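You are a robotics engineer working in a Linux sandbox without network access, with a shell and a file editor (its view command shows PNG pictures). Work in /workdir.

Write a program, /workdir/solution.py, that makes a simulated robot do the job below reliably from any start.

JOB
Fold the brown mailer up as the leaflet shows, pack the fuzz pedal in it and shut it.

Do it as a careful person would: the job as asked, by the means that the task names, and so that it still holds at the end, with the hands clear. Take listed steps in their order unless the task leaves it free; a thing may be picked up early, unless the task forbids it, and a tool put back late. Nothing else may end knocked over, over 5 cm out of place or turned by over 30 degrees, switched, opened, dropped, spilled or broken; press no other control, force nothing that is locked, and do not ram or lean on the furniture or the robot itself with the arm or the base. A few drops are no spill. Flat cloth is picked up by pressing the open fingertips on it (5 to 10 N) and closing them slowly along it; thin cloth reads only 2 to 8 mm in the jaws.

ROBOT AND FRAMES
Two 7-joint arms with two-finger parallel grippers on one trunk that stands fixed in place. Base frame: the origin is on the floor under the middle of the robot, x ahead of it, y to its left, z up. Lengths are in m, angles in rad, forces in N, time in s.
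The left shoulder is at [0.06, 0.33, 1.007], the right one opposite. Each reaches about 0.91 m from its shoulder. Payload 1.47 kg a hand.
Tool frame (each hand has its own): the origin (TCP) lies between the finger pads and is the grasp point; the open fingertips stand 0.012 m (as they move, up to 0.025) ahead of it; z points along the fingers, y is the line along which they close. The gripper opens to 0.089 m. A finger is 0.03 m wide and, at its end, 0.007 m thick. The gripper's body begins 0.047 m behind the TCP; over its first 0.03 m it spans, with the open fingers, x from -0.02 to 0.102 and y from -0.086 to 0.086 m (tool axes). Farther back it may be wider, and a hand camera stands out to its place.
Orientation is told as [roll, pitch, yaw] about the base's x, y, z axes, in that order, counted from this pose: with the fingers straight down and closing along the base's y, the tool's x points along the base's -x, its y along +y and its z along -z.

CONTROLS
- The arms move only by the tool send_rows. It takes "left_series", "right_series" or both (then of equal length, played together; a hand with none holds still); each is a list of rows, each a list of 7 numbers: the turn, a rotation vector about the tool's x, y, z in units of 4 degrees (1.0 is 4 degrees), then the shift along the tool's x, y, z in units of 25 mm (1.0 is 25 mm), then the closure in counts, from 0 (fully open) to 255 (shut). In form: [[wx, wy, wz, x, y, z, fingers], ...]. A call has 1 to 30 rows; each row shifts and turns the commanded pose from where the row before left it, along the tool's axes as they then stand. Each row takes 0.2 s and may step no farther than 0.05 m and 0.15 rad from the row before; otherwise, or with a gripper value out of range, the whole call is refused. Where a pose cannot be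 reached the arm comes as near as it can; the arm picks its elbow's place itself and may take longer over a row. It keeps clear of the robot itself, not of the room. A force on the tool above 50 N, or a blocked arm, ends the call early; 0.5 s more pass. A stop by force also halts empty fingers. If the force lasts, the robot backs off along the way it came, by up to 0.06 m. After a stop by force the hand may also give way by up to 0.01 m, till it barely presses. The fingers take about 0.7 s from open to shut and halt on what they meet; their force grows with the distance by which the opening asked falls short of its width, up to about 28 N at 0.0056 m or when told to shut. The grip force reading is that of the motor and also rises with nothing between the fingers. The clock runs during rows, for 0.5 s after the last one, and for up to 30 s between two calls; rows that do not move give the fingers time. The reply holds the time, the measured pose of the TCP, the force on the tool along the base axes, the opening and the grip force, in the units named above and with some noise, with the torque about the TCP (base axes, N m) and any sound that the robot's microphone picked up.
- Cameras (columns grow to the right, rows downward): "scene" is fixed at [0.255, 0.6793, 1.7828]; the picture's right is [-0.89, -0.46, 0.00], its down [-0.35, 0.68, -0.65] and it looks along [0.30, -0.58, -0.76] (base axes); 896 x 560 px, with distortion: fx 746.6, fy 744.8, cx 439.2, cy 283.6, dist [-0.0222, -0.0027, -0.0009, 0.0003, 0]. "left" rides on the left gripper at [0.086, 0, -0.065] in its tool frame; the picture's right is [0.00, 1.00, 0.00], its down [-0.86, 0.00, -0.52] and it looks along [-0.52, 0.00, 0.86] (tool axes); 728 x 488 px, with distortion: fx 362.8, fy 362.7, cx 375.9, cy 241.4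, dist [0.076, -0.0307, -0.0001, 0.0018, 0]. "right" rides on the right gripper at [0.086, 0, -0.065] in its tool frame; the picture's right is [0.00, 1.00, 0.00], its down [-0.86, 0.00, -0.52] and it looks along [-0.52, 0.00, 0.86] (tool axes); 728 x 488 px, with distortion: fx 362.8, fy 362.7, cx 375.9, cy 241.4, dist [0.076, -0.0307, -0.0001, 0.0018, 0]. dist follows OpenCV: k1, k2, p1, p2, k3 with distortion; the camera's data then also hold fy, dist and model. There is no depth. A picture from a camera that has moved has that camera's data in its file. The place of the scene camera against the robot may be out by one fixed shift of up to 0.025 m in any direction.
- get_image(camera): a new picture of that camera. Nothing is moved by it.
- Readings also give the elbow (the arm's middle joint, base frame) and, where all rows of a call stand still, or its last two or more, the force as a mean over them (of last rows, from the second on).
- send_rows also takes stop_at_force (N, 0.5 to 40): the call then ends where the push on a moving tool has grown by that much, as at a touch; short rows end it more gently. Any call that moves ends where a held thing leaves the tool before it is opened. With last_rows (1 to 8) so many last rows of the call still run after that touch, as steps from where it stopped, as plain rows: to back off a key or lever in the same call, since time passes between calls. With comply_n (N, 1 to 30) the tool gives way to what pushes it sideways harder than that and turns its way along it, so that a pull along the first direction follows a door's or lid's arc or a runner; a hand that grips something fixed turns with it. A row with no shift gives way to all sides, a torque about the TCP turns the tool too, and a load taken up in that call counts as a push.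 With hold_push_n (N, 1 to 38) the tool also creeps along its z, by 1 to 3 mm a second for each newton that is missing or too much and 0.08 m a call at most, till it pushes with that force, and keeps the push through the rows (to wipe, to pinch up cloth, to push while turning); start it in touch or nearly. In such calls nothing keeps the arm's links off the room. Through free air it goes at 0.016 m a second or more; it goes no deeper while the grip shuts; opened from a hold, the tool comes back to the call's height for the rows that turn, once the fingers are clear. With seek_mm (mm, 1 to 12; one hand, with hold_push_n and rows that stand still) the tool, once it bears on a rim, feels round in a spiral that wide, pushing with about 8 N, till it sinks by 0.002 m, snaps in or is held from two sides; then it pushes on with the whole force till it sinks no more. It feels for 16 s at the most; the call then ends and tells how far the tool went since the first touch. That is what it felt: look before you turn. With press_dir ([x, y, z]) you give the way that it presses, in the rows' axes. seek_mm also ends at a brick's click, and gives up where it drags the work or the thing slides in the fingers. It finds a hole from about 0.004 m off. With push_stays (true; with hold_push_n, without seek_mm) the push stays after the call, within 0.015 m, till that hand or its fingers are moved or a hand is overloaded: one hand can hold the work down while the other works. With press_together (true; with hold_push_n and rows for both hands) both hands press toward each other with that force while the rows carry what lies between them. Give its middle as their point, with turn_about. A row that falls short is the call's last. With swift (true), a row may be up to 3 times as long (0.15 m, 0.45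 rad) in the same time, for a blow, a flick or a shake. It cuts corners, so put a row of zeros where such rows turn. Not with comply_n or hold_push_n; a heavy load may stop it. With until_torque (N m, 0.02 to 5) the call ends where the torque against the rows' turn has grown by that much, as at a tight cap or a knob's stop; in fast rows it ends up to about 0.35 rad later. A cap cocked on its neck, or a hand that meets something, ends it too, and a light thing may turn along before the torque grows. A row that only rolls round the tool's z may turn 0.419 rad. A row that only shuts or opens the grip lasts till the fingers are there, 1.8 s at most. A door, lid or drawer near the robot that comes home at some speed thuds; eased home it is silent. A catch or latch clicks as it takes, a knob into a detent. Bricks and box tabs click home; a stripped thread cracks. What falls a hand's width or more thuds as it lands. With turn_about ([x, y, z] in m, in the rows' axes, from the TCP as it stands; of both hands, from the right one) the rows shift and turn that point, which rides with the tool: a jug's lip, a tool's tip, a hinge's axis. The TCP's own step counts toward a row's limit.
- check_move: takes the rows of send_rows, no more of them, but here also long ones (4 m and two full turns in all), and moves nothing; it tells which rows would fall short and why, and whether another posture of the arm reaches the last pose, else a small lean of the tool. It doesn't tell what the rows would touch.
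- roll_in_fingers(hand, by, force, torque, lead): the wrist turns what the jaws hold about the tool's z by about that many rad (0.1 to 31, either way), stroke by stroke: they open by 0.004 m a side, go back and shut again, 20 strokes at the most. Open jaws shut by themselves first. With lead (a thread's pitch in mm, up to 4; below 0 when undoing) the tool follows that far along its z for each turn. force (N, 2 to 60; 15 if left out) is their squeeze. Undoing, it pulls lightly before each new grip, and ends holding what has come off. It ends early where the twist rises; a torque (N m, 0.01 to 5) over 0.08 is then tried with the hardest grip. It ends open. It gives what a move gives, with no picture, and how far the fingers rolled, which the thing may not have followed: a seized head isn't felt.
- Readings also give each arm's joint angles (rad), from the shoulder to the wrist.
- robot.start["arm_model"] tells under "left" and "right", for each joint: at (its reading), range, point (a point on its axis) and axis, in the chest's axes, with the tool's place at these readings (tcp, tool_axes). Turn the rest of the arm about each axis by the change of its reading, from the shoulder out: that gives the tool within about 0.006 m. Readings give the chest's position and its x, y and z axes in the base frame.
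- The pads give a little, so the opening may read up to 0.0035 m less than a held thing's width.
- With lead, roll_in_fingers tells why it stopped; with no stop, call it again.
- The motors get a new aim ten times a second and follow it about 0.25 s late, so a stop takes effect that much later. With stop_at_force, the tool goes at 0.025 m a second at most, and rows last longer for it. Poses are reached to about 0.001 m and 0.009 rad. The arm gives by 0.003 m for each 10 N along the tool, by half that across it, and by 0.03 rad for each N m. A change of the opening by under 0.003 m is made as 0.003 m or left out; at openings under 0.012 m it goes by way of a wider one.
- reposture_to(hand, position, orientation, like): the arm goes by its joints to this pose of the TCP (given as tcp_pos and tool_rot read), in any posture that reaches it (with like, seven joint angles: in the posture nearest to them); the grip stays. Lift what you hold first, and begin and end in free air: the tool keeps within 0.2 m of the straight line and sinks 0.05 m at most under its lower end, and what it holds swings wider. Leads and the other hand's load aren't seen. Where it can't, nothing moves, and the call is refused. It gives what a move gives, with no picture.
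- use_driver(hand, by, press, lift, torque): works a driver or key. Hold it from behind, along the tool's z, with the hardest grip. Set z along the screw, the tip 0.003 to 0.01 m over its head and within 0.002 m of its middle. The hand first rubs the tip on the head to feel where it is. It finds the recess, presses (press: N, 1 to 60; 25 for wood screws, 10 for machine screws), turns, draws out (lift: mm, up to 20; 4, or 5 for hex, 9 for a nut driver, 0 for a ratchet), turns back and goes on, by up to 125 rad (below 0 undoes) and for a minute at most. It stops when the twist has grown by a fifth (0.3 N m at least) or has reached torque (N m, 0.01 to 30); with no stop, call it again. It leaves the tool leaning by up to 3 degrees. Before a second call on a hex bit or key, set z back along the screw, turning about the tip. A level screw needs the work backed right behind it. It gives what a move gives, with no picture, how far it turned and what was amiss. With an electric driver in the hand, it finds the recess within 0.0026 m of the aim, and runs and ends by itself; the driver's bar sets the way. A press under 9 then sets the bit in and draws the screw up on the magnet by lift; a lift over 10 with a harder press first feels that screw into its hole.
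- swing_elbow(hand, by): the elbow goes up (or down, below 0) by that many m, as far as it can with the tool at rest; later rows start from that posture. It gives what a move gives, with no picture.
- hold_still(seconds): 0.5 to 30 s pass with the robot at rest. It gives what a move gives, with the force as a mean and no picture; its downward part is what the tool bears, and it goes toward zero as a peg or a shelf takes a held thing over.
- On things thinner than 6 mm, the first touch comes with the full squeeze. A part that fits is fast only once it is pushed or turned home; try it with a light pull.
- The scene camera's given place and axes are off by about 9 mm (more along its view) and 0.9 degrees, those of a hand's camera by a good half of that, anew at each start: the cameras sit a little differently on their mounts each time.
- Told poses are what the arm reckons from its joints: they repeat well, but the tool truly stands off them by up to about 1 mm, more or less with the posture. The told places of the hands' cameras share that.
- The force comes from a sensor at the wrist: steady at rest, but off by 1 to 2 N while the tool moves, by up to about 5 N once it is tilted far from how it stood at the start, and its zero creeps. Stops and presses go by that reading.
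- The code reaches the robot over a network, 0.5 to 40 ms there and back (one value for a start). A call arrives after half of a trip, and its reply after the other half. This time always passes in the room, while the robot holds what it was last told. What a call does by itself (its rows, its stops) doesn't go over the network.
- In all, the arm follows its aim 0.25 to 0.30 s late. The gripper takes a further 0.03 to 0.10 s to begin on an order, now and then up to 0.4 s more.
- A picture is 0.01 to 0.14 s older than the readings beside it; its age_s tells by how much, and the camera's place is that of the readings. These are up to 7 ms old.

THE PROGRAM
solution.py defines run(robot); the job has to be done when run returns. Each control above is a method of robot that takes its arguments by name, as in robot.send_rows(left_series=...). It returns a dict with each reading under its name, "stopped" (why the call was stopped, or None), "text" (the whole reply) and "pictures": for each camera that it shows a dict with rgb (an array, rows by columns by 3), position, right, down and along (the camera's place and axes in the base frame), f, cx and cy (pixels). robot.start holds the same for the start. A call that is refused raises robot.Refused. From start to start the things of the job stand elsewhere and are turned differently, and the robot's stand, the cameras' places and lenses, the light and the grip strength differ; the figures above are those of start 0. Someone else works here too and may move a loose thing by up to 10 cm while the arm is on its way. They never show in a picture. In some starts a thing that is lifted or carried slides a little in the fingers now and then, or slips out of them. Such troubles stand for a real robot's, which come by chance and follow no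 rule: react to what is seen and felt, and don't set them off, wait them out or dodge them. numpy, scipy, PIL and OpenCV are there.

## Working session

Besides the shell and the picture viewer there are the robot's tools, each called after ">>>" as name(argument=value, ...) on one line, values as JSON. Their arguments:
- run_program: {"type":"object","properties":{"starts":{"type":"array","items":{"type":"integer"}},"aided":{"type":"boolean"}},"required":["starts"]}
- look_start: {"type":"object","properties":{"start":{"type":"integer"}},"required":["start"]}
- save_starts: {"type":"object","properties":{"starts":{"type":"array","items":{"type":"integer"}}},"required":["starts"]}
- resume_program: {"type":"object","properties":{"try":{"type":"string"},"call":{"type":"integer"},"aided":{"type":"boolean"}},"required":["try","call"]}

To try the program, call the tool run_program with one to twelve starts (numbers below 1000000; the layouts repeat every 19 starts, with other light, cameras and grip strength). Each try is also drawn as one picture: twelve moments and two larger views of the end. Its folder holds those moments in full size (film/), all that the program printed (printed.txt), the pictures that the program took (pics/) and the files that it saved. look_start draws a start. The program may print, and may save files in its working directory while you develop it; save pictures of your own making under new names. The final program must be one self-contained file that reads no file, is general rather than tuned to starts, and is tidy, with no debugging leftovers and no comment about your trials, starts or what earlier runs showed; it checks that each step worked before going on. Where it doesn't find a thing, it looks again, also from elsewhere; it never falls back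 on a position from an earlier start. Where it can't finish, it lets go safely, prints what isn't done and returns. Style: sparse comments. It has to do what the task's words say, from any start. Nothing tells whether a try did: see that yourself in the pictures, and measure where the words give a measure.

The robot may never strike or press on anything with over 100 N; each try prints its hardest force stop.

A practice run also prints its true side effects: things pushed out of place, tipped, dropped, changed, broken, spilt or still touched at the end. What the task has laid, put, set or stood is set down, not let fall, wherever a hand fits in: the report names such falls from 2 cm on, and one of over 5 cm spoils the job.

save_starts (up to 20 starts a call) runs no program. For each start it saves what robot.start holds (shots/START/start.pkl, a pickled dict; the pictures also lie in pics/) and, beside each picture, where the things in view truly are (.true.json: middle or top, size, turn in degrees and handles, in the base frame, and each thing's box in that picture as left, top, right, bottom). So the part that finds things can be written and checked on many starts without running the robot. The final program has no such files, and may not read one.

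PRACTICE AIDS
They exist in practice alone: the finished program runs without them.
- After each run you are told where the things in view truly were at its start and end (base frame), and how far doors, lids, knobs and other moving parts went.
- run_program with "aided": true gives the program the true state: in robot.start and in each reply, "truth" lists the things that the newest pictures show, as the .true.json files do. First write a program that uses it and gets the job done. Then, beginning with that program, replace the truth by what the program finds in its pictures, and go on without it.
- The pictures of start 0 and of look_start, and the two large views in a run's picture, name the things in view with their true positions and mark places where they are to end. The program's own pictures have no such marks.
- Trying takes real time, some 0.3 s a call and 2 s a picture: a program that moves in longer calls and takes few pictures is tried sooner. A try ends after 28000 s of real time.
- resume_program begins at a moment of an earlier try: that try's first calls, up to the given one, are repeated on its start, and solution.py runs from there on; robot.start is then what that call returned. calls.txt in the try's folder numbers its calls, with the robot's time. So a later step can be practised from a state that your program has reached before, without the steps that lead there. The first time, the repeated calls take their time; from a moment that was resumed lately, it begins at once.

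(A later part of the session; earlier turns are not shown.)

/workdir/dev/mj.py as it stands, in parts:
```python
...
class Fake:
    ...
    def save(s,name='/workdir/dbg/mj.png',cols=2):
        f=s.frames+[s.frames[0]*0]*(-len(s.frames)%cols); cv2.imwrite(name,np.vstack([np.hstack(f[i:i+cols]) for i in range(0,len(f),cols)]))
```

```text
truly, parts that move: brown mailer left inner wall turns from 90 (shut) to 0 (open) degrees: 0 at the start, 0 to 103.5 on the way, 85.7 at the end; brown mailer left wall top turns from 90 (shut) to 0 (open) degrees: -0 at the start, -0 to 99.2 on the way, 93.5 at the end; brown mailer left front ear turns from 90 (shut) to 0 (open) degrees: -0 at the start, -12.2 to 142.7 on the way, 89.3 at the end; brown mailer left outer wall turns from 90 (shut) to 0 (open) degrees: -0 at the start, -0 to 90.5 on the way, 89.5 at the end; brown mailer right front ear turns from 90 (shut) to 0 (open) degrees: -0 at the start, -12.2 to 151.2 on the way, 89.3 at the end; brown mailer left back ear turns from 90 (shut) to 0 (open) degrees: 0 at the start, -2.7 to 147.9 on the way, 89.3 at the end; brown mailer front wall turns from 90 (shut) to 0 (open) degrees: -0 at the start, -0 to 140.8 on the way, 89.4 at the end; brown mailer right wall top turns from 90 (shut) to 0 (open) degrees: -0 at the start, -0 to 99.1 on the way, 93.8 at the end
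The mailer is folded up, packed and shut.

start 103: the program ran to its end; ended at 1007 s after 630 calls; force stops 0; side effects: none; picture: runs/050_start103/film.png
truly, at the start (base frame, m): brown mailer middle [0.532, 0.079, 0.732], turned -10.0 degrees; fuzz pedal middle [0.771, 0.002, 0.745], turned -41.0 degrees; brown mailer inside top [0.532, 0.083, 0.733], turned -10.0 degrees; brown mailer right front ear middle [0.61, -0.005, 0.732], turned to -0.0 degrees (shut 90.0, open 0.0); brown mailer front wall middle [0.52, 0.009, 0.732], turned to -0.0 degrees (shut 90.0, open 0.0); brown mailer left lid wing middle [0.473, 0.233, 0.732], turned to -0.0 degrees (shut 90.0, open 0.0); brown mailer left back ear middle [0.454, 0.164, 0.732], turned to 0.0 degrees (shut 90.0, open 0.0); brown mailer left inner wall middle [0.37, 0.107, 0.731], turned to -0.0 degrees (shut 90.0, open 0.0); brown mailer left wall top middle [0.399, 0.102, 0.732], turned to -0.0 degrees (shut 90.0, open 0.0); brown mailer left outer wall middle [0.43, 0.097, 0.732], turned to -0.1 degrees (shut 90.0, open 0.0); brown mailer lid middle [0.556, 0.219, 0.732], turned to -0.0 degrees (shut 90.0, open 0.0); brown mailer back wall middle [0.544, 0.15, 0.732], turned to -0.1 degrees (shut 90.0, open 0.0); brown mailer right outer wall middle [0.634, 0.062, 0.732], turned to -0.0 degrees (shut 90.0, open 0.0); brown mailer right wall top middle [0.664, 0.057, 0.732], turned to -0.0 degrees (shut 90.0, open 0.0); brown mailer tuck flap middle [0.567, 0.284, 0.732], turned to 0.0 degrees (shut 90.0, open 0.0); brown mailer left front ear middle [0.43, 0.026, 0.732], turned to -0.0 degrees (shut 90.0, open 0.0)
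truly, at the end (base frame, m): brown mailer middle [0.489, 0.141, 0.731], turned -90.0 degrees; fuzz pedal middle [0.486, 0.142, 0.748], turned -90.0 degrees; brown mailer inside top [0.493, 0.141, 0.733], turned -90.0 degrees; brown mailer left wall top middle [0.49, 0.214, 0.786], turned to 93.5 degrees (shut 90.0, open 0.0); brown mailer left outer wall middle [0.49, 0.217, 0.759], turned to 89.5 degrees (shut 90.0, open 0.0); brown mailer left lid wing middle [0.492, 0.204, 0.765], turned to 95.6 degrees (shut 90.0, open 0.0); brown mailer left inner wall middle [0.49, 0.21, 0.759], turned to 85.7 degrees (shut 90.0, open 0.0); black piano key middle [0.497, 0.486, 0.744], turned -88.0 degrees; brown mailer lid middle [0.49, 0.141, 0.785], turned to 91.5 degrees (shut 90.0, open 0.0); brown mailer tuck flap middle [0.448, 0.141, 0.759], turned to 88.0 degrees (shut 90.0, open 0.0); brown mailer front wall middle [0.445, 0.141, 0.759], turned to 89.3 degrees (shut 90.0, open 0.0); g piano key middle [0.509, 0.538, 0.738], turned -93.0 degrees; brown mailer back wall middle [0.533, 0.141, 0.759], turned to 91.0 degrees (shut 90.0, open 0.0); brown mailer right wall top middle [0.489, 0.069, 0.786], turned to 93.6 degrees (shut 90.0, open 0.0); key rail middle [0.665, 0.47, 0.739], turned -2.0 degrees; brown mailer right lid wing middle [0.491, 0.079, 0.765], turned to 95.5 degrees (shut 90.0, open 0.0)
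truly, parts that move: brown mailer right front ear turns from 90 (shut) to 0 (open) degrees: -0 at the start, -9.1 to 148.2 on the way, 89.3 at the end; brown mailer front wall turns from 90 (shut) to 0 (open) degrees: -0 at the start, -0 to 139.5 on the way, 89.3 at the end; brown mailer left lid wing turns from 90 (shut) to 0 (open) degrees: -0 at the start, -0 to 172 on the way, 95.6 at the end; brown mailer left back ear turns from 90 (shut) to 0 (open) degrees: 0 at the start, -3.5 to 144.2 on the way, 89.3 at the end; brown mailer left inner wall turns from 90 (shut) to 0 (open) degrees: -0 at the start, -0 to 109 on the way, 85.7 at the end; brown mailer left wall top turns from 90 (shut) to 0 (open) degrees: -0 at the start, -0.1 to 98.9 on the way, 93.5 at the end; brown mailer left outer wall turns from 90 (shut) to 0 (open) degrees: -0.1 at the start, -0.1 to 90.4 on the way, 89.5 at the end; brown mailer lid turns from 90 (shut) to 0 (open) degrees: -0 at the start, -87.7 to 91.5 on the way, 91.5 at the end
The mailer is folded up, packed and shut.

start 104: the program ran to its end; ended at 951 s after 566 calls; force stops 0; side effects: none; picture: runs/050_start104/film.png
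truly, at the start (base frame, m): brown mailer middle [0.574, 0.036, 0.732], turned -61.0 degrees; fuzz pedal middle [0.769, -0.068, 0.745], turned -4.0 degrees; brown mailer inside top [0.577, 0.038, 0.733], turned -61.0 degrees; brown mailer left inner wall middle [0.494, 0.18, 0.732], turned to 0.0 degrees (shut 90.0, open 0.0); brown mailer right front ear middle [0.556, -0.077, 0.732], turned to -0.0 degrees (shut 90.0, open 0.0); brown mailer left wall top middle [0.509, 0.154, 0.732], turned to -0.0 degrees (shut 90.0, open 0.0); brown mailer left front ear middle [0.468, 0.083, 0.732], turned to -0.0 degrees (shut 90.0, open 0.0); brown mailer left outer wall middle [0.524, 0.127, 0.732], turned to -0.0 degrees (shut 90.0, open 0.0); brown mailer front wall middle [0.511, 0.002, 0.732], turned to -0.0 degrees (shut 90.0, open 0.0); brown mailer left back ear middle [0.591, 0.15, 0.732], turned to 0.0 degrees (shut 90.0, open 0.0); brown mailer right outer wall middle [0.624, -0.054, 0.732], turned to -0.1 degrees (shut 90.0, open 0.0); brown mailer right wall top middle [0.638, -0.081, 0.732], turned to -0.0 degrees (shut 90.0, open 0.0); brown mailer right inner wall middle [0.653, -0.107, 0.732], turned to 0.0 degrees (shut 90.0, open 0.0); brown mailer left lid wing middle [0.656, 0.178, 0.732], turned to -0.0 degrees (shut 90.0, open 0.0); brown mailer back wall middle [0.636, 0.071, 0.732], turned to -0.1 degrees (shut 90.0, open 0.0); brown mailer right back ear middle [0.679, -0.01, 0.732], turned to -0.0 degrees (shut 90.0, open 0.0)
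truly, at the end (base frame, m): brown mailer middle [0.499, 0.097, 0.731], turned -90.0 degrees; fuzz pedal middle [0.496, 0.097, 0.748], turned -89.0 degrees; brown mailer inside top [0.503, 0.097, 0.733], turned -90.0 degrees; brown mailer left wall top middle [0.499, 0.17, 0.786], turned to 93.6 degrees (shut 90.0, open 0.0); brown mailer left outer wall middle [0.499, 0.173, 0.759], turned to 89.5 degrees (shut 90.0, open 0.0); brown mailer left lid wing middle [0.501, 0.16, 0.765], turned to 94.9 degrees (shut 90.0, open 0.0); brown mailer left inner wall middle [0.499, 0.166, 0.759], turned to 85.7 degrees (shut 90.0, open 0.0); brown mailer lid middle [0.499, 0.097, 0.784], turned to 91.5 degrees (shut 90.0, open 0.0); brown mailer front wall middle [0.455, 0.097, 0.759], turned to 89.3 degrees (shut 90.0, open 0.0); key rail middle [0.665, 0.42, 0.739], turned -2.0 degrees; brown mailer tuck flap middle [0.458, 0.097, 0.759], turned to 88.0 degrees (shut 90.0, open 0.0); brown mailer back wall middle [0.542, 0.097, 0.759], turned to 91.1 degrees (shut 90.0, open 0.0); brown mailer right wall top middle [0.499, 0.025, 0.786], turned to 92.2 degrees (shut 90.0, open 0.0); brown mailer right lid wing middle [0.501, 0.035, 0.765], turned to 95.7 degrees (shut 90.0, open 0.0); brown mailer right inner wall middle [0.499, 0.028, 0.759], turned to 87.0 degrees (shut 90.0, open 0.0); brown mailer right front ear middle [0.474, 0.025, 0.757], turned to 89.3 degrees (shut 90.0, open 0.0)
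truly, parts that move: brown mailer left inner wall turns from 90 (shut) to 0 (open) degrees: 0 at the start, 0 to 108.9 on the way, 85.7 at the end; brown mailer right front ear turns from 90 (shut) to 0 (open) degrees: -0 at the start, -6.2 to 146.2 on the way, 89.3 at the end; brown mailer left wall top turns from 90 (shut) to 0 (open) degrees: -0 at the start, -0.1 to 99 on the way, 93.6 at the end; brown mailer left front ear turns from 90 (shut) to 0 (open) degrees: -0 at the start, -6.2 to 150.3 on the way, 89.3 at the end; brown mailer left outer wall turns from 90 (shut) to 0 (open) degrees: -0 at the start, -0 to 90.5 on the way, 89.5 at the end; brown mailer front wall turns from 90 (shut) to 0 (open) degrees: -0 at the start, -0 to 137.9 on the way, 89.3 at the end; brown mailer left back ear turns from 90 (shut) to 0 (open) degrees: 0 at the start, -2.7 to 148.5 on the way, 89.3 at the end; brown mailer right outer wall turns from 90 (shut) to 0 (open) degrees: -0.1 at the start, -0.4 to 90.5 on the way, 89.5 at the end
The mailer is folded up, packed and shut.

start 105: the program ran to its end; ended at 913 s after 566 calls; force stops 0; side effects: none; picture: runs/050_start105/film.png
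truly, at the start (base frame, m): brown mailer middle [0.493, -0.113, 0.732], turned -102.0 degrees; fuzz pedal middle [0.707, -0.193, 0.748], turned -35.0 degrees; brown mailer inside top [0.497, -0.114, 0.733], turned -102.0 degrees; brown mailer right inner wall middle [0.458, -0.274, 0.732], turned to -0.0 degrees (shut 90.0, open 0.0); brown mailer right wall top middle [0.464, -0.244, 0.732], turned to -0.0 degrees (shut 90.0, open 0.0); brown mailer right outer wall middle [0.471, -0.214, 0.732], turned to 0.0 degrees (shut 90.0, open 0.0); brown mailer right front ear middle [0.405, -0.187, 0.732], turned to 0.0 degrees (shut 90.0, open 0.0); brown mailer right back ear middle [0.542, -0.217, 0.731], turned to 0.0 degrees (shut 90.0, open 0.0); brown mailer left front ear middle [0.445, -0.009, 0.732], turned to -0.0 degrees (shut 90.0, open 0.0); brown mailer front wall middle [0.424, -0.098, 0.732], turned to 0.0 degrees (shut 90.0, open 0.0); brown mailer left wall top middle [0.522, 0.018, 0.732], turned to -0.0 degrees (shut 90.0, open 0.0); brown mailer right lid wing middle [0.613, -0.226, 0.732], turned to 0.0 degrees (shut 90.0, open 0.0); brown mailer left outer wall middle [0.516, -0.012, 0.732], turned to -0.0 degrees (shut 90.0, open 0.0); brown mailer left inner wall middle [0.529, 0.047, 0.732], turned to -0.0 degrees (shut 90.0, open 0.0); brown mailer back wall middle [0.563, -0.129, 0.732], turned to 0.0 degrees (shut 90.0, open 0.0); brown mailer lid middle [0.631, -0.144, 0.732], turned to 0.0 degrees (shut 90.0, open 0.0)
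truly, at the end (base frame, m): brown mailer middle [0.496, 0.008, 0.731], turned -90.0 degrees; fuzz pedal middle [0.494, 0.007, 0.748], turned -90.0 degrees; brown mailer inside top [0.5, 0.008, 0.733], turned -90.0 degrees; g piano key middle [0.509, 0.338, 0.738], turned -93.0 degrees; black piano key middle [0.497, 0.286, 0.744], turned -88.0 degrees; brown mailer left wall top middle [0.495, 0.081, 0.786], turned to 93.5 degrees (shut 90.0, open 0.0); key rail middle [0.665, 0.27, 0.739], turned -2.0 degrees; brown mailer right wall top middle [0.496, -0.065, 0.786], turned to 93.8 degrees (shut 90.0, open 0.0); brown mailer left outer wall middle [0.495, 0.084, 0.759], turned to 89.5 degrees (shut 90.0, open 0.0); brown mailer left inner wall middle [0.495, 0.077, 0.759], turned to 85.7 degrees (shut 90.0, open 0.0); brown mailer left lid wing middle [0.497, 0.071, 0.765], turned to 95.4 degrees (shut 90.0, open 0.0); brown mailer right outer wall middle [0.496, -0.068, 0.759], turned to 89.5 degrees (shut 90.0, open 0.0); brown mailer right front ear middle [0.47, -0.065, 0.757], turned to 89.3 degrees (shut 90.0, open 0.0); brown mailer right inner wall middle [0.496, -0.061, 0.759], turned to 85.4 degrees (shut 90.0, open 0.0); brown mailer right lid wing middle [0.498, -0.055, 0.765], turned to 95.5 degrees (shut 90.0, open 0.0); brown mailer right back ear middle [0.521, -0.065, 0.757], turned to 89.3 degrees (shut 90.0, open 0.0)
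truly, parts that move: brown mailer right inner wall turns from 90 (shut) to 0 (open) degrees: -0 at the start, -0 to 108.3 on the way, 85.4 at the end; brown mailer right wall top turns from 90 (shut) to 0 (open) degrees: -0 at the start, -0 to 98.9 on the way, 93.8 at the end; brown mailer right outer wall turns from 90 (shut) to 0 (open) degrees: 0 at the start, -0.1 to 90.5 on the way, 89.5 at the end; brown mailer right front ear turns from 90 (shut) to 0 (open) degrees: 0 at the start, -7.8 to 148.1 on the way, 89.3 at the end; brown mailer right back ear turns from 90 (shut) to 0 (open) degrees: 0 at the start, -3 to 142.7 on the way, 89.3 at the end; brown mailer left front ear turns from 90 (shut) to 0 (open) degrees: -0 at the start, -7.8 to 147.4 on the way, 89.3 at the end; brown mailer front wall turns from 90 (shut) to 0 (open) degrees: 0 at the start, 0 to 138.8 on the way, 89.4 at the end; brown mailer left wall top turns from 90 (shut) to 0 (open) degrees: -0 at the start, -0 to 99.5 on the way, 93.5 at the end
The mailer is folded up, packed and shut.

start 106: the program ran to its end; ended at 1155 s after 728 calls; force stops 0; side effects: none; picture: runs/050_start106/film.png
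truly, at the start (base frame, m): brown mailer middle [0.478, 0.186, 0.732], turned 147.0 degrees; fuzz pedal middle [0.588, -0.091, 0.745], turned -22.0 degrees; brown mailer inside top [0.476, 0.183, 0.733], turned 147.0 degrees; black piano key middle [0.447, 0.386, 0.744], turned -88.0 degrees; brown mailer left lid wing middle [0.472, 0.022, 0.732], turned to -0.0 degrees (shut 90.0, open 0.0); g piano key middle [0.459, 0.438, 0.738], turned -93.0 degrees; brown mailer tuck flap middle [0.366, 0.012, 0.732], turned to 0.0 degrees (shut 90.0, open 0.0); e piano key middle [0.459, 0.49, 0.738], turned -87.0 degrees; key rail middle [0.615, 0.37, 0.739], turned -2.0 degrees; brown mailer right front ear middle [0.439, 0.294, 0.732], turned to -0.0 degrees (shut 90.0, open 0.0); brown mailer lid middle [0.401, 0.067, 0.732], turned to -0.0 degrees (shut 90.0, open 0.0); b piano key middle [0.459, 0.542, 0.738], turned -93.0 degrees; brown mailer front wall middle [0.516, 0.246, 0.732], turned to -0.0 degrees (shut 90.0, open 0.0); brown mailer left back ear middle [0.517, 0.078, 0.732], turned to 0.0 degrees (shut 90.0, open 0.0); brown mailer right outer wall middle [0.391, 0.242, 0.732], turned to -0.0 degrees (shut 90.0, open 0.0); brown mailer right wall top middle [0.365, 0.259, 0.732], turned to -0.0 degrees (shut 90.0, open 0.0)
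truly, at the end (base frame, m): brown mailer middle [0.45, 0.038, 0.731], turned -88.0 degrees; fuzz pedal middle [0.447, 0.04, 0.748], turned -87.0 degrees; brown mailer inside top [0.454, 0.038, 0.733], turned -88.0 degrees; black piano key middle [0.447, 0.386, 0.744], turned -88.0 degrees; g piano key middle [0.459, 0.438, 0.738], turned -93.0 degrees; e piano key middle [0.459, 0.49, 0.738], turned -87.0 degrees; b piano key middle [0.459, 0.542, 0.738], turned -93.0 degrees; key rail middle [0.615, 0.37, 0.739], turned -2.0 degrees; brown mailer left wall top middle [0.447, 0.111, 0.786], turned to 93.6 degrees (shut 90.0, open 0.0); brown mailer left outer wall middle [0.447, 0.114, 0.759], turned to 89.5 degrees (shut 90.0, open 0.0); brown mailer left lid wing middle [0.45, 0.101, 0.765], turned to 94.9 degrees (shut 90.0, open 0.0); brown mailer left inner wall middle [0.447, 0.107, 0.759], turned to 85.7 degrees (shut 90.0, open 0.0); low c piano key middle [0.459, 0.594, 0.738], turned -87.0 degrees; brown mailer lid middle [0.451, 0.038, 0.785], turned to 91.5 degrees (shut 90.0, open 0.0); brown mailer right wall top middle [0.453, -0.034, 0.786], turned to 93.1 degrees (shut 90.0, open 0.0); f piano key middle [0.459, 0.646, 0.738], turned -92.0 degrees
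truly, parts that move: brown mailer left lid wing turns from 90 (shut) to 0 (open) degrees: -0 at the start, -0 to 172 on the way, 94.9 at the end; brown mailer tuck flap turns from 90 (shut) to 0 (open) degrees: 0 at the start, -1.6 to 109.6 on the way, 88 at the end; brown mailer right front ear turns from 90 (shut) to 0 (open) degrees: -0 at the start, -11 to 153.3 on the way, 89.3 at the end; brown mailer lid turns from 90 (shut) to 0 (open) degrees: -0 at the start, -85.7 to 91.5 on the way, 91.5 at the end; brown mailer front wall turns from 90 (shut) to 0 (open) degrees: -0 at the start, -0 to 140.3 on the way, 89.6 at the end; brown mailer left back ear turns from 90 (shut) to 0 (open) degrees: 0 at the start, -2.5 to 144.7 on the way, 89.3 at the end; brown mailer right outer wall turns from 90 (shut) to 0 (open) degrees: -0 at the start, -0.1 to 90.5 on the way, 89.5 at the end; brown mailer right wall top turns from 90 (shut) to 0 (open) degrees: -0 at the start, -0.1 to 99.1 on the way, 93.1 at the end
Could not yet shut the lid: the crease doesn't hold
The mailer is folded up, packed and shut.

start 107: the program ran to its end; ended at 980 s after 598 calls; force stops 0; side effects: none; picture: runs/050_start107/film.png
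truly, at the start (base frame, m): brown mailer middle [0.567, 0.166, 0.732], turned 149.0 degrees; fuzz pedal middle [0.773, -0.01, 0.745], turned -16.0 degrees; brown mailer inside top [0.565, 0.162, 0.733], turned 149.0 degrees; brown mailer tuck flap middle [0.46, -0.012, 0.732], turned to 0.0 degrees (shut 90.0, open 0.0); brown mailer lid middle [0.494, 0.044, 0.732], turned to -0.0 degrees (shut 90.0, open 0.0); brown mailer left lid wing middle [0.566, 0.002, 0.732], turned to -0.0 degrees (shut 90.0, open 0.0); brown mailer right inner wall middle [0.426, 0.25, 0.732], turned to 0.0 degrees (shut 90.0, open 0.0); brown mailer right wall top middle [0.452, 0.235, 0.732], turned to -0.0 degrees (shut 90.0, open 0.0); brown mailer right outer wall middle [0.478, 0.219, 0.732], turned to -0.0 degrees (shut 90.0, open 0.0); brown mailer right lid wing middle [0.422, 0.088, 0.732], turned to -0.0 degrees (shut 90.0, open 0.0); brown mailer right front ear middle [0.525, 0.273, 0.732], turned to -0.0 degrees (shut 90.0, open 0.0); brown mailer right back ear middle [0.453, 0.153, 0.732], turned to -0.0 degrees (shut 90.0, open 0.0); brown mailer back wall middle [0.53, 0.104, 0.732], turned to -0.1 degrees (shut 90.0, open 0.0); brown mailer left back ear middle [0.609, 0.059, 0.732], turned to 0.0 degrees (shut 90.0, open 0.0); black piano key middle [0.447, 0.486, 0.744], turned -88.0 degrees; brown mailer front wall middle [0.604, 0.227, 0.732], turned to -0.0 degrees (shut 90.0, open 0.0)
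truly, at the end (base frame, m): brown mailer middle [0.448, 0.137, 0.731], turned -89.0 degrees; fuzz pedal middle [0.447, 0.137, 0.748], turned -89.0 degrees; brown mailer inside top [0.452, 0.137, 0.733], turned -89.0 degrees; brown mailer left wall top middle [0.446, 0.21, 0.786], turned to 93.8 degrees (shut 90.0, open 0.0); brown mailer left outer wall middle [0.446, 0.213, 0.759], turned to 89.5 degrees (shut 90.0, open 0.0); brown mailer left lid wing middle [0.448, 0.2, 0.765], turned to 95.6 degrees (shut 90.0, open 0.0); brown mailer lid middle [0.448, 0.137, 0.785], turned to 91.5 degrees (shut 90.0, open 0.0); brown mailer tuck flap middle [0.407, 0.136, 0.759], turned to 88.0 degrees (shut 90.0, open 0.0); brown mailer front wall middle [0.404, 0.136, 0.759], turned to 89.4 degrees (shut 90.0, open 0.0); brown mailer back wall middle [0.491, 0.138, 0.759], turned to 91.0 degrees (shut 90.0, open 0.0); brown mailer right wall top middle [0.45, 0.065, 0.786], turned to 93.7 degrees (shut 90.0, open 0.0); brown mailer right lid wing middle [0.451, 0.075, 0.765], turned to 95.3 degrees (shut 90.0, open 0.0); brown mailer right inner wall middle [0.449, 0.068, 0.759], turned to 85.6 degrees (shut 90.0, open 0.0); brown mailer right front ear middle [0.424, 0.064, 0.757], turned to 89.3 degrees (shut 90.0, open 0.0); brown mailer right outer wall middle [0.45, 0.061, 0.759], turned to 89.5 degrees (shut 90.0, open 0.0); brown mailer right back ear middle [0.474, 0.065, 0.757], turned to 89.3 degrees (shut 90.0, open 0.0)
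truly, parts that move: brown mailer tuck flap turns from 90 (shut) to 0 (open) degrees: 0 at the start, -1.5 to 106.2 on the way, 88 at the end; brown mailer lid turns from 90 (shut) to 0 (open) degrees: -0 at the start, -86.8 to 91.5 on the way, 91.5 at the end; brown mailer left lid wing turns from 90 (shut) to 0 (open) degrees: -0 at the start, -0 to 172 on the way, 95.6 at the end; brown mailer right inner wall turns from 90 (shut) to 0 (open) degrees: 0 at the start, 0 to 108 on the way, 85.6 at the end; brown mailer right wall top turns from 90 (shut) to 0 (open) degrees: -0 at the start, -0.1 to 99.8 on the way, 93.7 at the end; brown mailer right outer wall turns from 90 (shut) to 0 (open) degrees: -0 at the start, -0.1 to 90.5 on the way, 89.5 at the end; brown mailer right lid wing turns from 90 (shut) to 0 (open) degrees: -0 at the start, -0 to 172 on the way, 95.3 at the end; brown mailer right front ear turns from 90 (shut) to 0 (open) degrees: -0 at the start, -10.9 to 147.9 on the way, 89.3 at the end
The mailer is folded up, packed and shut.

start 108: the program ran to its end; ended at 880 s after 551 calls; force stops 0; side effects: none; picture: runs/050_start108/film.png
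truly, at the start (base frame, m): brown mailer middle [0.488, -0.015, 0.732], turned -78.0 degrees; fuzz pedal middle [0.597, -0.142, 0.747], turned 108.0 degrees; brown mailer inside top [0.492, -0.014, 0.733], turned -78.0 degrees; brown mailer left wall top middle [0.46, 0.116, 0.732], turned to -0.0 degrees (shut 90.0, open 0.0); brown mailer left outer wall middle [0.467, 0.086, 0.732], turned to -0.0 degrees (shut 90.0, open 0.0); brown mailer left inner wall middle [0.454, 0.146, 0.732], turned to -0.0 degrees (shut 90.0, open 0.0); brown mailer left front ear middle [0.401, 0.06, 0.732], turned to -0.0 degrees (shut 90.0, open 0.0); brown mailer left back ear middle [0.537, 0.088, 0.732], turned to 0.0 degrees (shut 90.0, open 0.0); brown mailer front wall middle [0.418, -0.03, 0.732], turned to -0.0 degrees (shut 90.0, open 0.0); brown mailer back wall middle [0.558, -0.001, 0.732], turned to -0.0 degrees (shut 90.0, open 0.0); brown mailer left lid wing middle [0.609, 0.096, 0.732], turned to 0.0 degrees (shut 90.0, open 0.0); brown mailer lid middle [0.626, 0.014, 0.732], turned to 0.0 degrees (shut 90.0, open 0.0); brown mailer right front ear middle [0.438, -0.119, 0.732], turned to -0.0 degrees (shut 90.0, open 0.0); black piano key middle [0.397, 0.336, 0.744], turned -88.0 degrees; brown mailer right outer wall middle [0.509, -0.117, 0.732], turned to -0.0 degrees (shut 90.0, open 0.0); brown mailer right back ear middle [0.575, -0.09, 0.731], turned to -0.0 degrees (shut 90.0, open 0.0)
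truly, at the end (base frame, m): brown mailer middle [0.436, 0.018, 0.731], turned -90.0 degrees; fuzz pedal middle [0.434, 0.02, 0.748], turned 90.0 degrees; brown mailer inside top [0.44, 0.018, 0.733], turned -90.0 degrees; key rail middle [0.565, 0.32, 0.739], turned -2.0 degrees; brown mailer left wall top middle [0.436, 0.091, 0.786], turned to 93.8 degrees (shut 90.0, open 0.0); brown mailer left outer wall middle [0.436, 0.094, 0.759], turned to 89.5 degrees (shut 90.0, open 0.0); brown mailer left lid wing middle [0.438, 0.081, 0.765], turned to 94.8 degrees (shut 90.0, open 0.0); brown mailer left inner wall middle [0.436, 0.087, 0.759], turned to 85.4 degrees (shut 90.0, open 0.0); brown mailer right wall top middle [0.436, -0.055, 0.786], turned to 93.8 degrees (shut 90.0, open 0.0); keybed frame middle [0.589, 0.57, 0.747], turned -90.0 degrees; brown mailer right outer wall middle [0.436, -0.058, 0.759], turned to 89.5 degrees (shut 90.0, open 0.0); brown mailer right front ear middle [0.41, -0.054, 0.757], turned to 89.3 degrees (shut 90.0, open 0.0); brown mailer right back ear middle [0.461, -0.055, 0.757], turned to 89.3 degrees (shut 90.0, open 0.0); brown mailer right inner wall middle [0.436, -0.051, 0.759], turned to 85.4 degrees (shut 90.0, open 0.0); brown mailer right lid wing middle [0.438, -0.045, 0.765], turned to 94.7 degrees (shut 90.0, open 0.0); brown mailer lid middle [0.437, 0.018, 0.785], turned to 91.5 degrees (shut 90.0, open 0.0)
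truly, parts that move: brown mailer left wall top turns from 90 (shut) to 0 (open) degrees: -0 at the start, -0 to 99.7 on the way, 93.8 at the end; brown mailer left outer wall turns from 90 (shut) to 0 (open) degrees: -0 at the start, -0 to 90.5 on the way, 89.5 at the end; brown mailer left inner wall turns from 90 (shut) to 0 (open) degrees: -0 at the start, -0 to 106.2 on the way, 85.4 at the end; brown mailer left front ear turns from 90 (shut) to 0 (open) degrees: -0 at the start, -13.6 to 149.1 on the way, 89.3 at the end; brown mailer left back ear turns from 90 (shut) to 0 (open) degrees: 0 at the start, -2.8 to 146.5 on the way, 89.3 at the end; brown mailer front wall turns from 90 (shut) to 0 (open) degrees: -0 at the start, -0 to 141.5 on the way, 89.5 at the end; brown mailer back wall turns from 90 (shut) to 0 (open) degrees: -0 at the start, -0 to 137.2 on the way, 90.9 at the end; brown mailer left lid wing turns from 90 (shut) to 0 (open) degrees: 0 at the start, 0 to 172 on the way, 94.8 at the end
The mailer is folded up, packed and shut.

start 109: the program ran to its end; ended at 940 s after 587 calls; force stops 0; side effects: none; picture: runs/050_start109/film.png
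truly, at the start (base frame, m): brown mailer middle [0.483, 0.05, 0.732], turned -23.0 degrees; fuzz pedal middle [0.582, -0.154, 0.745], turned -1.0 degrees; brown mailer inside top [0.484, 0.054, 0.733], turned -23.0 degrees; brown mailer left back ear middle [0.426, 0.15, 0.732], turned to 0.0 degrees (shut 90.0, open 0.0); brown mailer left lid wing middle [0.46, 0.213, 0.732], turned to -0.0 degrees (shut 90.0, open 0.0); brown mailer left outer wall middle [0.387, 0.09, 0.732], turned to -0.0 degrees (shut 90.0, open 0.0); brown mailer left wall top middle [0.359, 0.102, 0.732], turned to -0.0 degrees (shut 90.0, open 0.0); brown mailer back wall middle [0.51, 0.116, 0.732], turned to -0.1 degrees (shut 90.0, open 0.0); brown mailer lid middle [0.537, 0.181, 0.732], turned to -0.0 degrees (shut 90.0, open 0.0); brown mailer front wall middle [0.455, -0.016, 0.732], turned to -0.0 degrees (shut 90.0, open 0.0); brown mailer left inner wall middle [0.331, 0.113, 0.732], turned to -0.0 degrees (shut 90.0, open 0.0); brown mailer right front ear middle [0.54, -0.05, 0.732], turned to -0.0 degrees (shut 90.0, open 0.0); black piano key middle [0.397, 0.336, 0.744], turned -88.0 degrees; brown mailer tuck flap middle [0.563, 0.241, 0.732], turned to 0.0 degrees (shut 90.0, open 0.0); brown mailer left front ear middle [0.372, 0.021, 0.732], turned to -0.0 degrees (shut 90.0, open 0.0); key rail middle [0.565, 0.32, 0.739], turned -2.0 degrees
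truly, at the end (base frame, m): brown mailer middle [0.438, 0.018, 0.731], turned -91.0 degrees; fuzz pedal middle [0.436, 0.017, 0.748], turned -91.0 degrees; brown mailer inside top [0.442, 0.018, 0.733], turned -91.0 degrees; black piano key middle [0.397, 0.336, 0.744], turned -88.0 degrees; g piano key middle [0.409, 0.388, 0.738], turned -93.0 degrees; e piano key middle [0.409, 0.44, 0.738], turned -87.0 degrees; b piano key middle [0.409, 0.492, 0.738], turned -93.0 degrees; key rail middle [0.565, 0.32, 0.739], turned -2.0 degrees; brown mailer left wall top middle [0.44, 0.091, 0.786], turned to 94.0 degrees (shut 90.0, open 0.0); brown mailer left outer wall middle [0.44, 0.094, 0.759], turned to 89.5 degrees (shut 90.0, open 0.0); brown mailer left lid wing middle [0.441, 0.081, 0.765], turned to 94.6 degrees (shut 90.0, open 0.0); brown mailer left inner wall middle [0.44, 0.087, 0.759], turned to 85.2 degrees (shut 90.0, open 0.0); brown mailer right wall top middle [0.437, -0.055, 0.786], turned to 94.5 degrees (shut 90.0, open 0.0); keybed frame middle [0.589, 0.57, 0.747], turned -90.0 degrees; brown mailer right outer wall middle [0.437, -0.058, 0.759], turned to 89.5 degrees (shut 90.0, open 0.0); brown mailer right front ear middle [0.411, -0.054, 0.757], turned to 89.3 degrees (shut 90.0, open 0.0)
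truly, parts that move: brown mailer left back ear turns from 90 (shut) to 0 (open) degrees: 0 at the start, -2.6 to 146.1 on the way, 89.3 at the end; brown mailer left lid wing turns from 90 (shut) to 0 (open) degrees: -0 at the start, -0 to 172 on the way, 94.6 at the end; brown mailer left outer wall turns from 90 (shut) to 0 (open) degrees: -0 at the start, -0 to 90.5 on the way, 89.5 at the end; brown mailer left wall top turns from 90 (shut) to 0 (open) degrees: -0 at the start, -0 to 99.3 on the way, 94 at the end; brown mailer back wall turns from 90 (shut) to 0 (open) degrees: -0.1 at the start, -0.1 to 137 on the way, 90.9 at the end; brown mailer lid turns from 90 (shut) to 0 (open) degrees: -0 at the start, -86.8 to 91.5 on the way, 91.5 at the end; brown mailer front wall turns from 90 (shut) to 0 (open) degrees: -0 at the start, -0 to 140.8 on the way, 89.5 at the end; brown mailer left inner wall turns from 90 (shut) to 0 (open) degrees: -0 at the start, -0 to 109.6 on the way, 85.2 at the end
The mailer is folded up, packed and shut.

start 110: the program ran to its end; ended at 881 s after 552 calls; force stops 0; side effects: none; picture: runs/050_start110/film.png
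truly, at the start (base frame, m): brown mailer middle [0.522, -0.044, 0.732], turned 32.0 degrees; fuzz pedal middle [0.79, -0.041, 0.745], turned 100.0 degrees; brown mailer inside top [0.52, -0.04, 0.733], turned 32.0 degrees; brown mailer left front ear middle [0.481, -0.151, 0.732], turned to -0.0 degrees (shut 90.0, open 0.0); brown mailer tuck flap middle [0.413, 0.133, 0.732], turned to 0.0 degrees (shut 90.0, open 0.0); brown mailer lid middle [0.448, 0.077, 0.732], turned to -0.0 degrees (shut 90.0, open 0.0); brown mailer right lid wing middle [0.52, 0.121, 0.732], turned to -0.0 degrees (shut 90.0, open 0.0); brown mailer front wall middle [0.559, -0.104, 0.732], turned to -0.0 degrees (shut 90.0, open 0.0); brown mailer left lid wing middle [0.376, 0.032, 0.732], turned to -0.0 degrees (shut 90.0, open 0.0); brown mailer back wall middle [0.484, 0.017, 0.732], turned to -0.1 degrees (shut 90.0, open 0.0); brown mailer right back ear middle [0.563, 0.064, 0.732], turned to -0.0 degrees (shut 90.0, open 0.0); brown mailer left wall top middle [0.407, -0.114, 0.732], turned to -0.0 degrees (shut 90.0, open 0.0); brown mailer left outer wall middle [0.434, -0.098, 0.732], turned to -0.1 degrees (shut 90.0, open 0.0); brown mailer left inner wall middle [0.382, -0.13, 0.732], turned to 0.0 degrees (shut 90.0, open 0.0); brown mailer left back ear middle [0.408, -0.032, 0.732], turned to 0.0 degrees (shut 90.0, open 0.0); brown mailer right front ear middle [0.636, -0.055, 0.732], turned to -0.0 degrees (shut 90.0, open 0.0)
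truly, at the end (base frame, m): brown mailer middle [0.497, 0.042, 0.731], turned -89.0 degrees; fuzz pedal middle [0.79, -0.041, 0.745], turned 100.0 degrees; brown mailer inside top [0.501, 0.042, 0.733], turned -89.0 degrees; black piano key middle [0.497, 0.386, 0.744], turned -88.0 degrees; g piano key middle [0.509, 0.438, 0.738], turned -93.0 degrees; e piano key middle [0.509, 0.49, 0.738], turned -87.0 degrees; brown mailer left lid wing middle [0.587, 0.127, 0.817], turned to 0.4 degrees (shut 90.0, open 0.0); brown mailer left wall top middle [0.497, 0.115, 0.787], turned to 81.4 degrees (shut 90.0, open 0.0); b piano key middle [0.509, 0.542, 0.738], turned -93.0 degrees; brown mailer left outer wall middle [0.497, 0.118, 0.759], turned to 89.5 degrees (shut 90.0, open 0.0); brown mailer left inner wall middle [0.497, 0.111, 0.761], turned to 97.8 degrees (shut 90.0, open 0.0); brown mailer right inner wall middle [0.499, -0.117, 0.755], turned to -0.6 degrees (shut 90.0, open 0.0); key rail middle [0.665, 0.37, 0.739], turned -2.0 degrees; brown mailer left back ear middle [0.537, 0.115, 0.763], turned to 89.1 degrees (shut 90.0, open 0.0); low c piano key middle [0.509, 0.594, 0.738], turned -87.0 degrees; brown mailer tuck flap middle [0.619, 0.043, 0.876], turned to 1.0 degrees (shut 90.0, open 0.0)
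truly, parts that move: brown mailer left front ear turns from 90 (shut) to 0 (open) degrees: -0 at the start, -2.9 to 148.4 on the way, 89.3 at the end; brown mailer tuck flap turns from 90 (shut) to 0 (open) degrees: 0 at the start, 0 to 2.7 on the way, 1 at the end; brown mailer lid turns from 90 (shut) to 0 (open) degrees: -0 at the start, -0 to 15.5 on the way, 1.6 at the end; brown mailer right lid wing turns from 90 (shut) to 0 (open) degrees: -0 at the start, -0 to 0.6 on the way, 0.4 at the end; brown mailer front wall turns from 90 (shut) to 0 (open) degrees: -0 at the start, -0 to 136.1 on the way, 90.1 at the end; brown mailer left lid wing turns from 90 (shut) to 0 (open) degrees: -0 at the start, -0 to 0.6 on the way, 0.4 at the end; brown mailer back wall turns from 90 (shut) to 0 (open) degrees: -0.1 at the start, -0.1 to 137.1 on the way, 60.6 at the end; brown mailer right back ear turns from 90 (shut) to 0 (open) degrees: -0 at the start, -3.2 to 140.7 on the way, 72.4 at the end
Could not yet roll over the right wall: the right wall is not rolled over
Could not yet roll over the right wall: the right wall is not rolled over
Could not yet roll over the right wall: the right wall is not rolled over
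Could not yet roll over the right wall: the right wall is not rolled over
Stopped: could not roll over the right wall
Not done: fold up the mailer, pack the pedal, shut the mailer

start 111: the program ran to its end; ended at 968 s after 602 calls; force stops 0; side effects: none; picture: runs/050_start111/film.png
truly, at the start (base frame, m): brown mailer middle [0.513, 0.226, 0.732], turned -97.0 degrees; fuzz pedal middle [0.596, 0.067, 0.745], turned 15.0 degrees; brown mailer inside top [0.517, 0.226, 0.733], turned -97.0 degrees; brown mailer left front ear middle [0.455, 0.325, 0.732], turned to -0.0 degrees (shut 90.0, open 0.0); brown mailer front wall middle [0.443, 0.235, 0.732], turned to -0.0 degrees (shut 90.0, open 0.0); brown mailer left outer wall middle [0.526, 0.329, 0.732], turned to -0.0 degrees (shut 90.0, open 0.0); black piano key middle [0.447, 0.486, 0.744], turned -88.0 degrees; brown mailer left wall top middle [0.529, 0.36, 0.732], turned to -0.0 degrees (shut 90.0, open 0.0); brown mailer left inner wall middle [0.533, 0.39, 0.732], turned to 0.0 degrees (shut 90.0, open 0.0); brown mailer right inner wall middle [0.493, 0.063, 0.732], turned to 0.0 degrees (shut 90.0, open 0.0); brown mailer right wall top middle [0.497, 0.093, 0.732], turned to -0.0 degrees (shut 90.0, open 0.0); brown mailer right outer wall middle [0.501, 0.124, 0.732], turned to -0.0 degrees (shut 90.0, open 0.0); brown mailer left back ear middle [0.593, 0.309, 0.732], turned to 0.0 degrees (shut 90.0, open 0.0); g piano key middle [0.459, 0.538, 0.738], turned -93.0 degrees; brown mailer right front ear middle [0.433, 0.144, 0.732], turned to -0.0 degrees (shut 90.0, open 0.0); brown mailer right back ear middle [0.571, 0.127, 0.732], turned to -0.0 degrees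 (shut 90.0, open 0.0)
truly, at the end (base frame, m): brown mailer middle [0.449, 0.14, 0.731], turned -90.0 degrees; fuzz pedal middle [0.447, 0.14, 0.748], turned -89.0 degrees; brown mailer inside top [0.453, 0.14, 0.733], turned -90.0 degrees; brown mailer left wall top middle [0.448, 0.212, 0.786], turned to 94.0 degrees (shut 90.0, open 0.0); brown mailer left outer wall middle [0.448, 0.216, 0.759], turned to 89.5 degrees (shut 90.0, open 0.0); brown mailer left lid wing middle [0.45, 0.202, 0.765], turned to 95.3 degrees (shut 90.0, open 0.0); brown mailer left inner wall middle [0.449, 0.209, 0.759], turned to 85.2 degrees (shut 90.0, open 0.0); black piano key middle [0.447, 0.486, 0.744], turned -88.0 degrees; brown mailer lid middle [0.449, 0.14, 0.785], turned to 91.5 degrees (shut 90.0, open 0.0); g piano key middle [0.459, 0.538, 0.738], turned -93.0 degrees; brown mailer tuck flap middle [0.407, 0.139, 0.759], turned to 88.0 degrees (shut 90.0, open 0.0); brown mailer front wall middle [0.404, 0.139, 0.759], turned to 89.3 degrees (shut 90.0, open 0.0); brown mailer back wall middle [0.492, 0.14, 0.759], turned to 91.1 degrees (shut 90.0, open 0.0); key rail middle [0.615, 0.47, 0.739], turned -2.0 degrees; e piano key middle [0.459, 0.59, 0.738], turned -87.0 degrees; brown mailer right wall top middle [0.449, 0.067, 0.786], turned to 93.7 degrees (shut 90.0, open 0.0)
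truly, parts that move: brown mailer left front ear turns from 90 (shut) to 0 (open) degrees: -0 at the start, -12.5 to 148.7 on the way, 89.3 at the end; brown mailer front wall turns from 90 (shut) to 0 (open) degrees: -0 at the start, -0 to 141 on the way, 89.3 at the end; brown mailer left outer wall turns from 90 (shut) to 0 (open) degrees: -0 at the start, -0 to 90.5 on the way, 89.5 at the end; brown mailer left wall top turns from 90 (shut) to 0 (open) degrees: -0 at the start, -0 to 99 on the way, 94 at the end; brown mailer left inner wall turns from 90 (shut) to 0 (open) degrees: 0 at the start, 0 to 109.8 on the way, 85.2 at the end; brown mailer right inner wall turns from 90 (shut) to 0 (open) degrees: 0 at the start, -0.1 to 108.3 on the way, 85.6 at the end; brown mailer right wall top turns from 90 (shut) to 0 (open) degrees: -0 at the start, -0.1 to 99.3 on the way, 93.7 at the end; brown mailer right outer wall turns from 90 (shut) to 0 (open) degrees: -0 at the start, -0.4 to 90.5 on the way, 89.5 at the end
The mailer is folded up, packed and shut.
```

View /workdir/runs/050_start110/film.png

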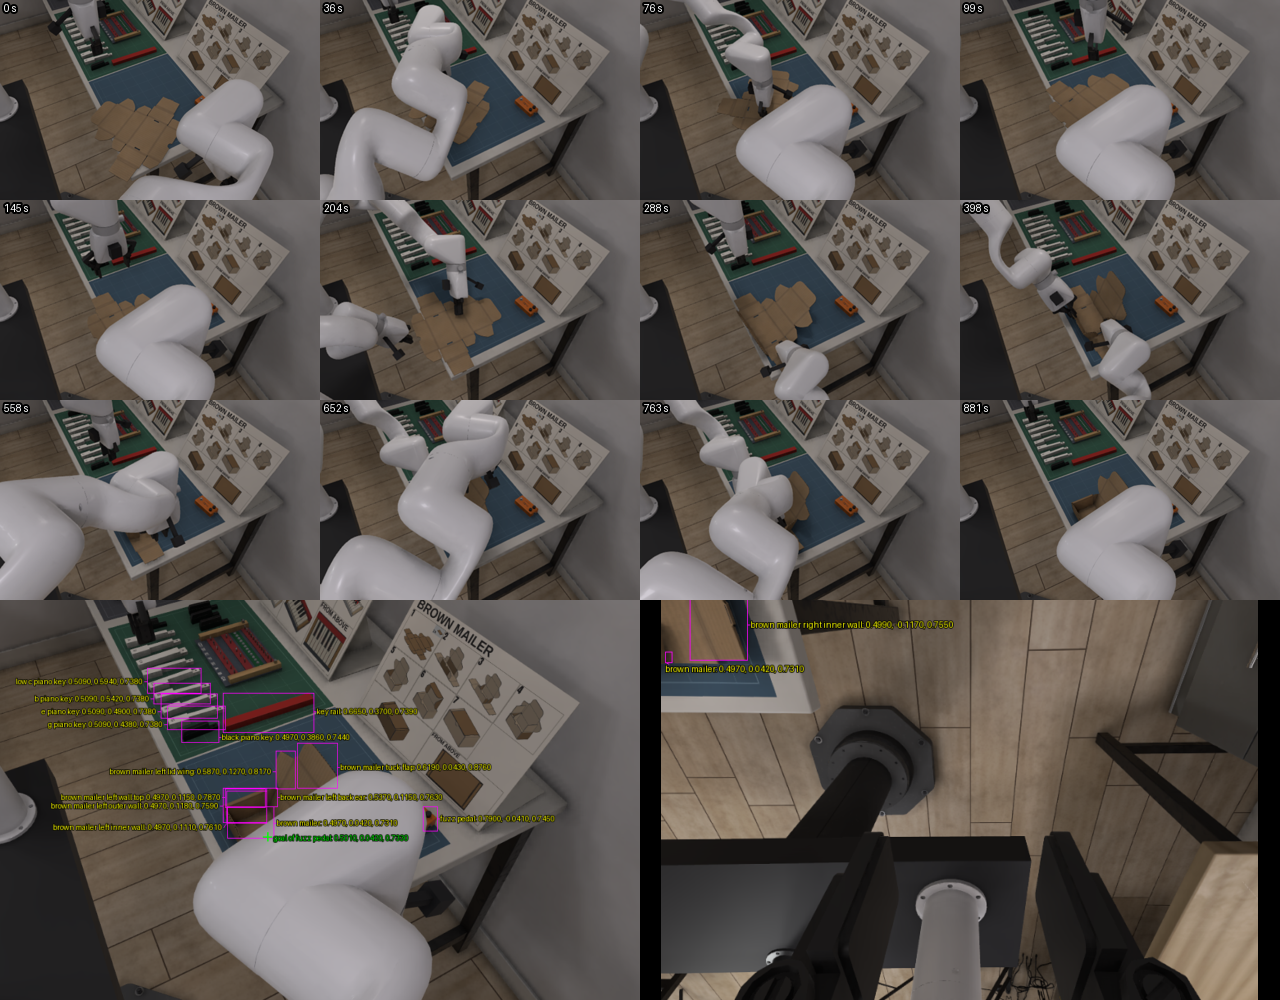

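```bash
cd /workdir; ls runs/050_start110; ls runs/050_start110/pics | grep png | tr '\n' ' '; head -5 runs/050_start110/calls.txt; grep get_image runs/050_start110/calls.txt | awk '{printf "%s@%s ", $1,$2}'
```

```text
calls.txt
film
film.png
pics
printed.txt
solution.py
000_left.png 000_right.png 000_scene.png 007_left.png 008_right.png 029_right.png 044_left.png 057_left.png 072_left.png 084_left.png 096_left.png 103_left.png 106_left.png 110_left.png 118_right.png 121_right.png 125_right.png 140_left.png 151_right.png 154_right.png 180_right.png 183_right.png 199_right.png 202_right.png 217_left.png 220_left.png 236_left.png 239_left.png 243_left.png 246_left.png 263_right.png 267_right.png 293_right.png 296_right.png 304_right.png 307_right.png 319_left.png 322_left.png 346_left.png 349_left.png 374_left.png 377_left.png 384_left.png 387_left.png 397_right.png 400_right.png 435_right.png 438_right.png 443_left.png 446_left.png 455_right.png 458_right.png 492_right.png 495_right.png 500_left.png 504_left.png 512_right.png 515_right.png 549_right.png 552_right.png 558_left.png 561_left.png 569_right.png 572_right.png 1 1.4 s reposture_to
2 2.6 s send_rows
3 3.7 s send_rows
4 5.5 s reposture_to
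5 6.7 s send_rows
6@6.7 7@6.8 23@38.6 35@61.2 45@80.1 56@99.5 66@114.2 76@127.7 82@136.8 85@140.8 88@144.9 95@155.3 98@159.1 101@163.2 114@182.5 124@198.0 127@199.7 150@240.6 153@242.2 167@267.4 170@269.1 183@290.1 186@291.7 200@323.4 203@325.1 207@328.9 210@330.6 226@356.8 229@358.5 253@410.0 256@411.6 263@421.5 266@423.2 277@447.5 280@449.1 302@497.9 305@499.5 329@539.4 332@541.0 339@548.7 342@550.4 351@569.1 354@570.7 387@630.3 390@631.9 395@639.7 398@641.4 406@651.7 409@653.4 442@713.0 445@714.6 450@722.4 453@724.1 461@734.8 464@736.5 497@796.9 500@798.6 505@806.3 508@807.9 516@818.7 519@820.3 
```

```bash
cd /workdir; cat > dev/sheet.py <<'E'
import sys,glob
from PIL import Image, ImageDraw
run,cols,scale=sys.argv[1],int(sys.argv[2]),float(sys.argv[3]); fs=[glob.glob(f'/workdir/runs/{run}/pics/{int(n):03d}_*.png')[0] for n in sys.argv[4:]]
w,h=int(728*scale),int(488*scale); S=Image.new('RGB',(w*cols,h*((len(fs)+cols-1)//cols)))
for i,f in enumerate(fs):
    im=Image.open(f).convert('RGB').resize((w,h)); ImageDraw.Draw(im).text((4,4),f.split('/')[-1],fill='yellow'); S.paste(im,(i%cols*w,i//cols*h))
S.save('/tmp/a.png')
E
python dev/sheet.py 050_start110 3 0.75 377 397 400 435 438 455 492 549 572; sed -n '352,392p' runs/050_start110/calls.txt | tr '\n' ';'
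```

```text
352 569.2 s check_move;353 570.7 s send_rows;354 570.7 s get_image;355 572.2 s send_rows;356 573.7 s send_rows;357 579.3 s reposture_to;358 579.3 s check_move;359 581.4 s send_rows;360 584.0 s send_rows;361 585.3 s send_rows;362 586.5 s send_rows;363 587.6 s send_rows;364 589.8 s send_rows;365 590.5 s send_rows;366 592.7 s send_rows;367 594.2 s send_rows;368 597.2 s send_rows;369 600.1 s send_rows;370 602.3 s send_rows;371 604.4 s send_rows;372 605.8 s send_rows;373 606.9 s send_rows;374 608.3 s send_rows;375 609.6 s send_rows;376 611.1 s send_rows;377 612.5 s send_rows;378 616.4 s reposture_to;379 617.7 s send_rows;380 619.1 s send_rows;381 621.4 s send_rows;382 623.5 s send_rows;383 625.8 s reposture_to;384 628.9 s reposture_to;385 628.9 s check_move;386 630.3 s send_rows;387 630.3 s get_image;388 630.4 s check_move;389 631.9 s send_rows;390 631.9 s get_image;391 635.2 s send_rows;392 638.3 s reposture_to;
```

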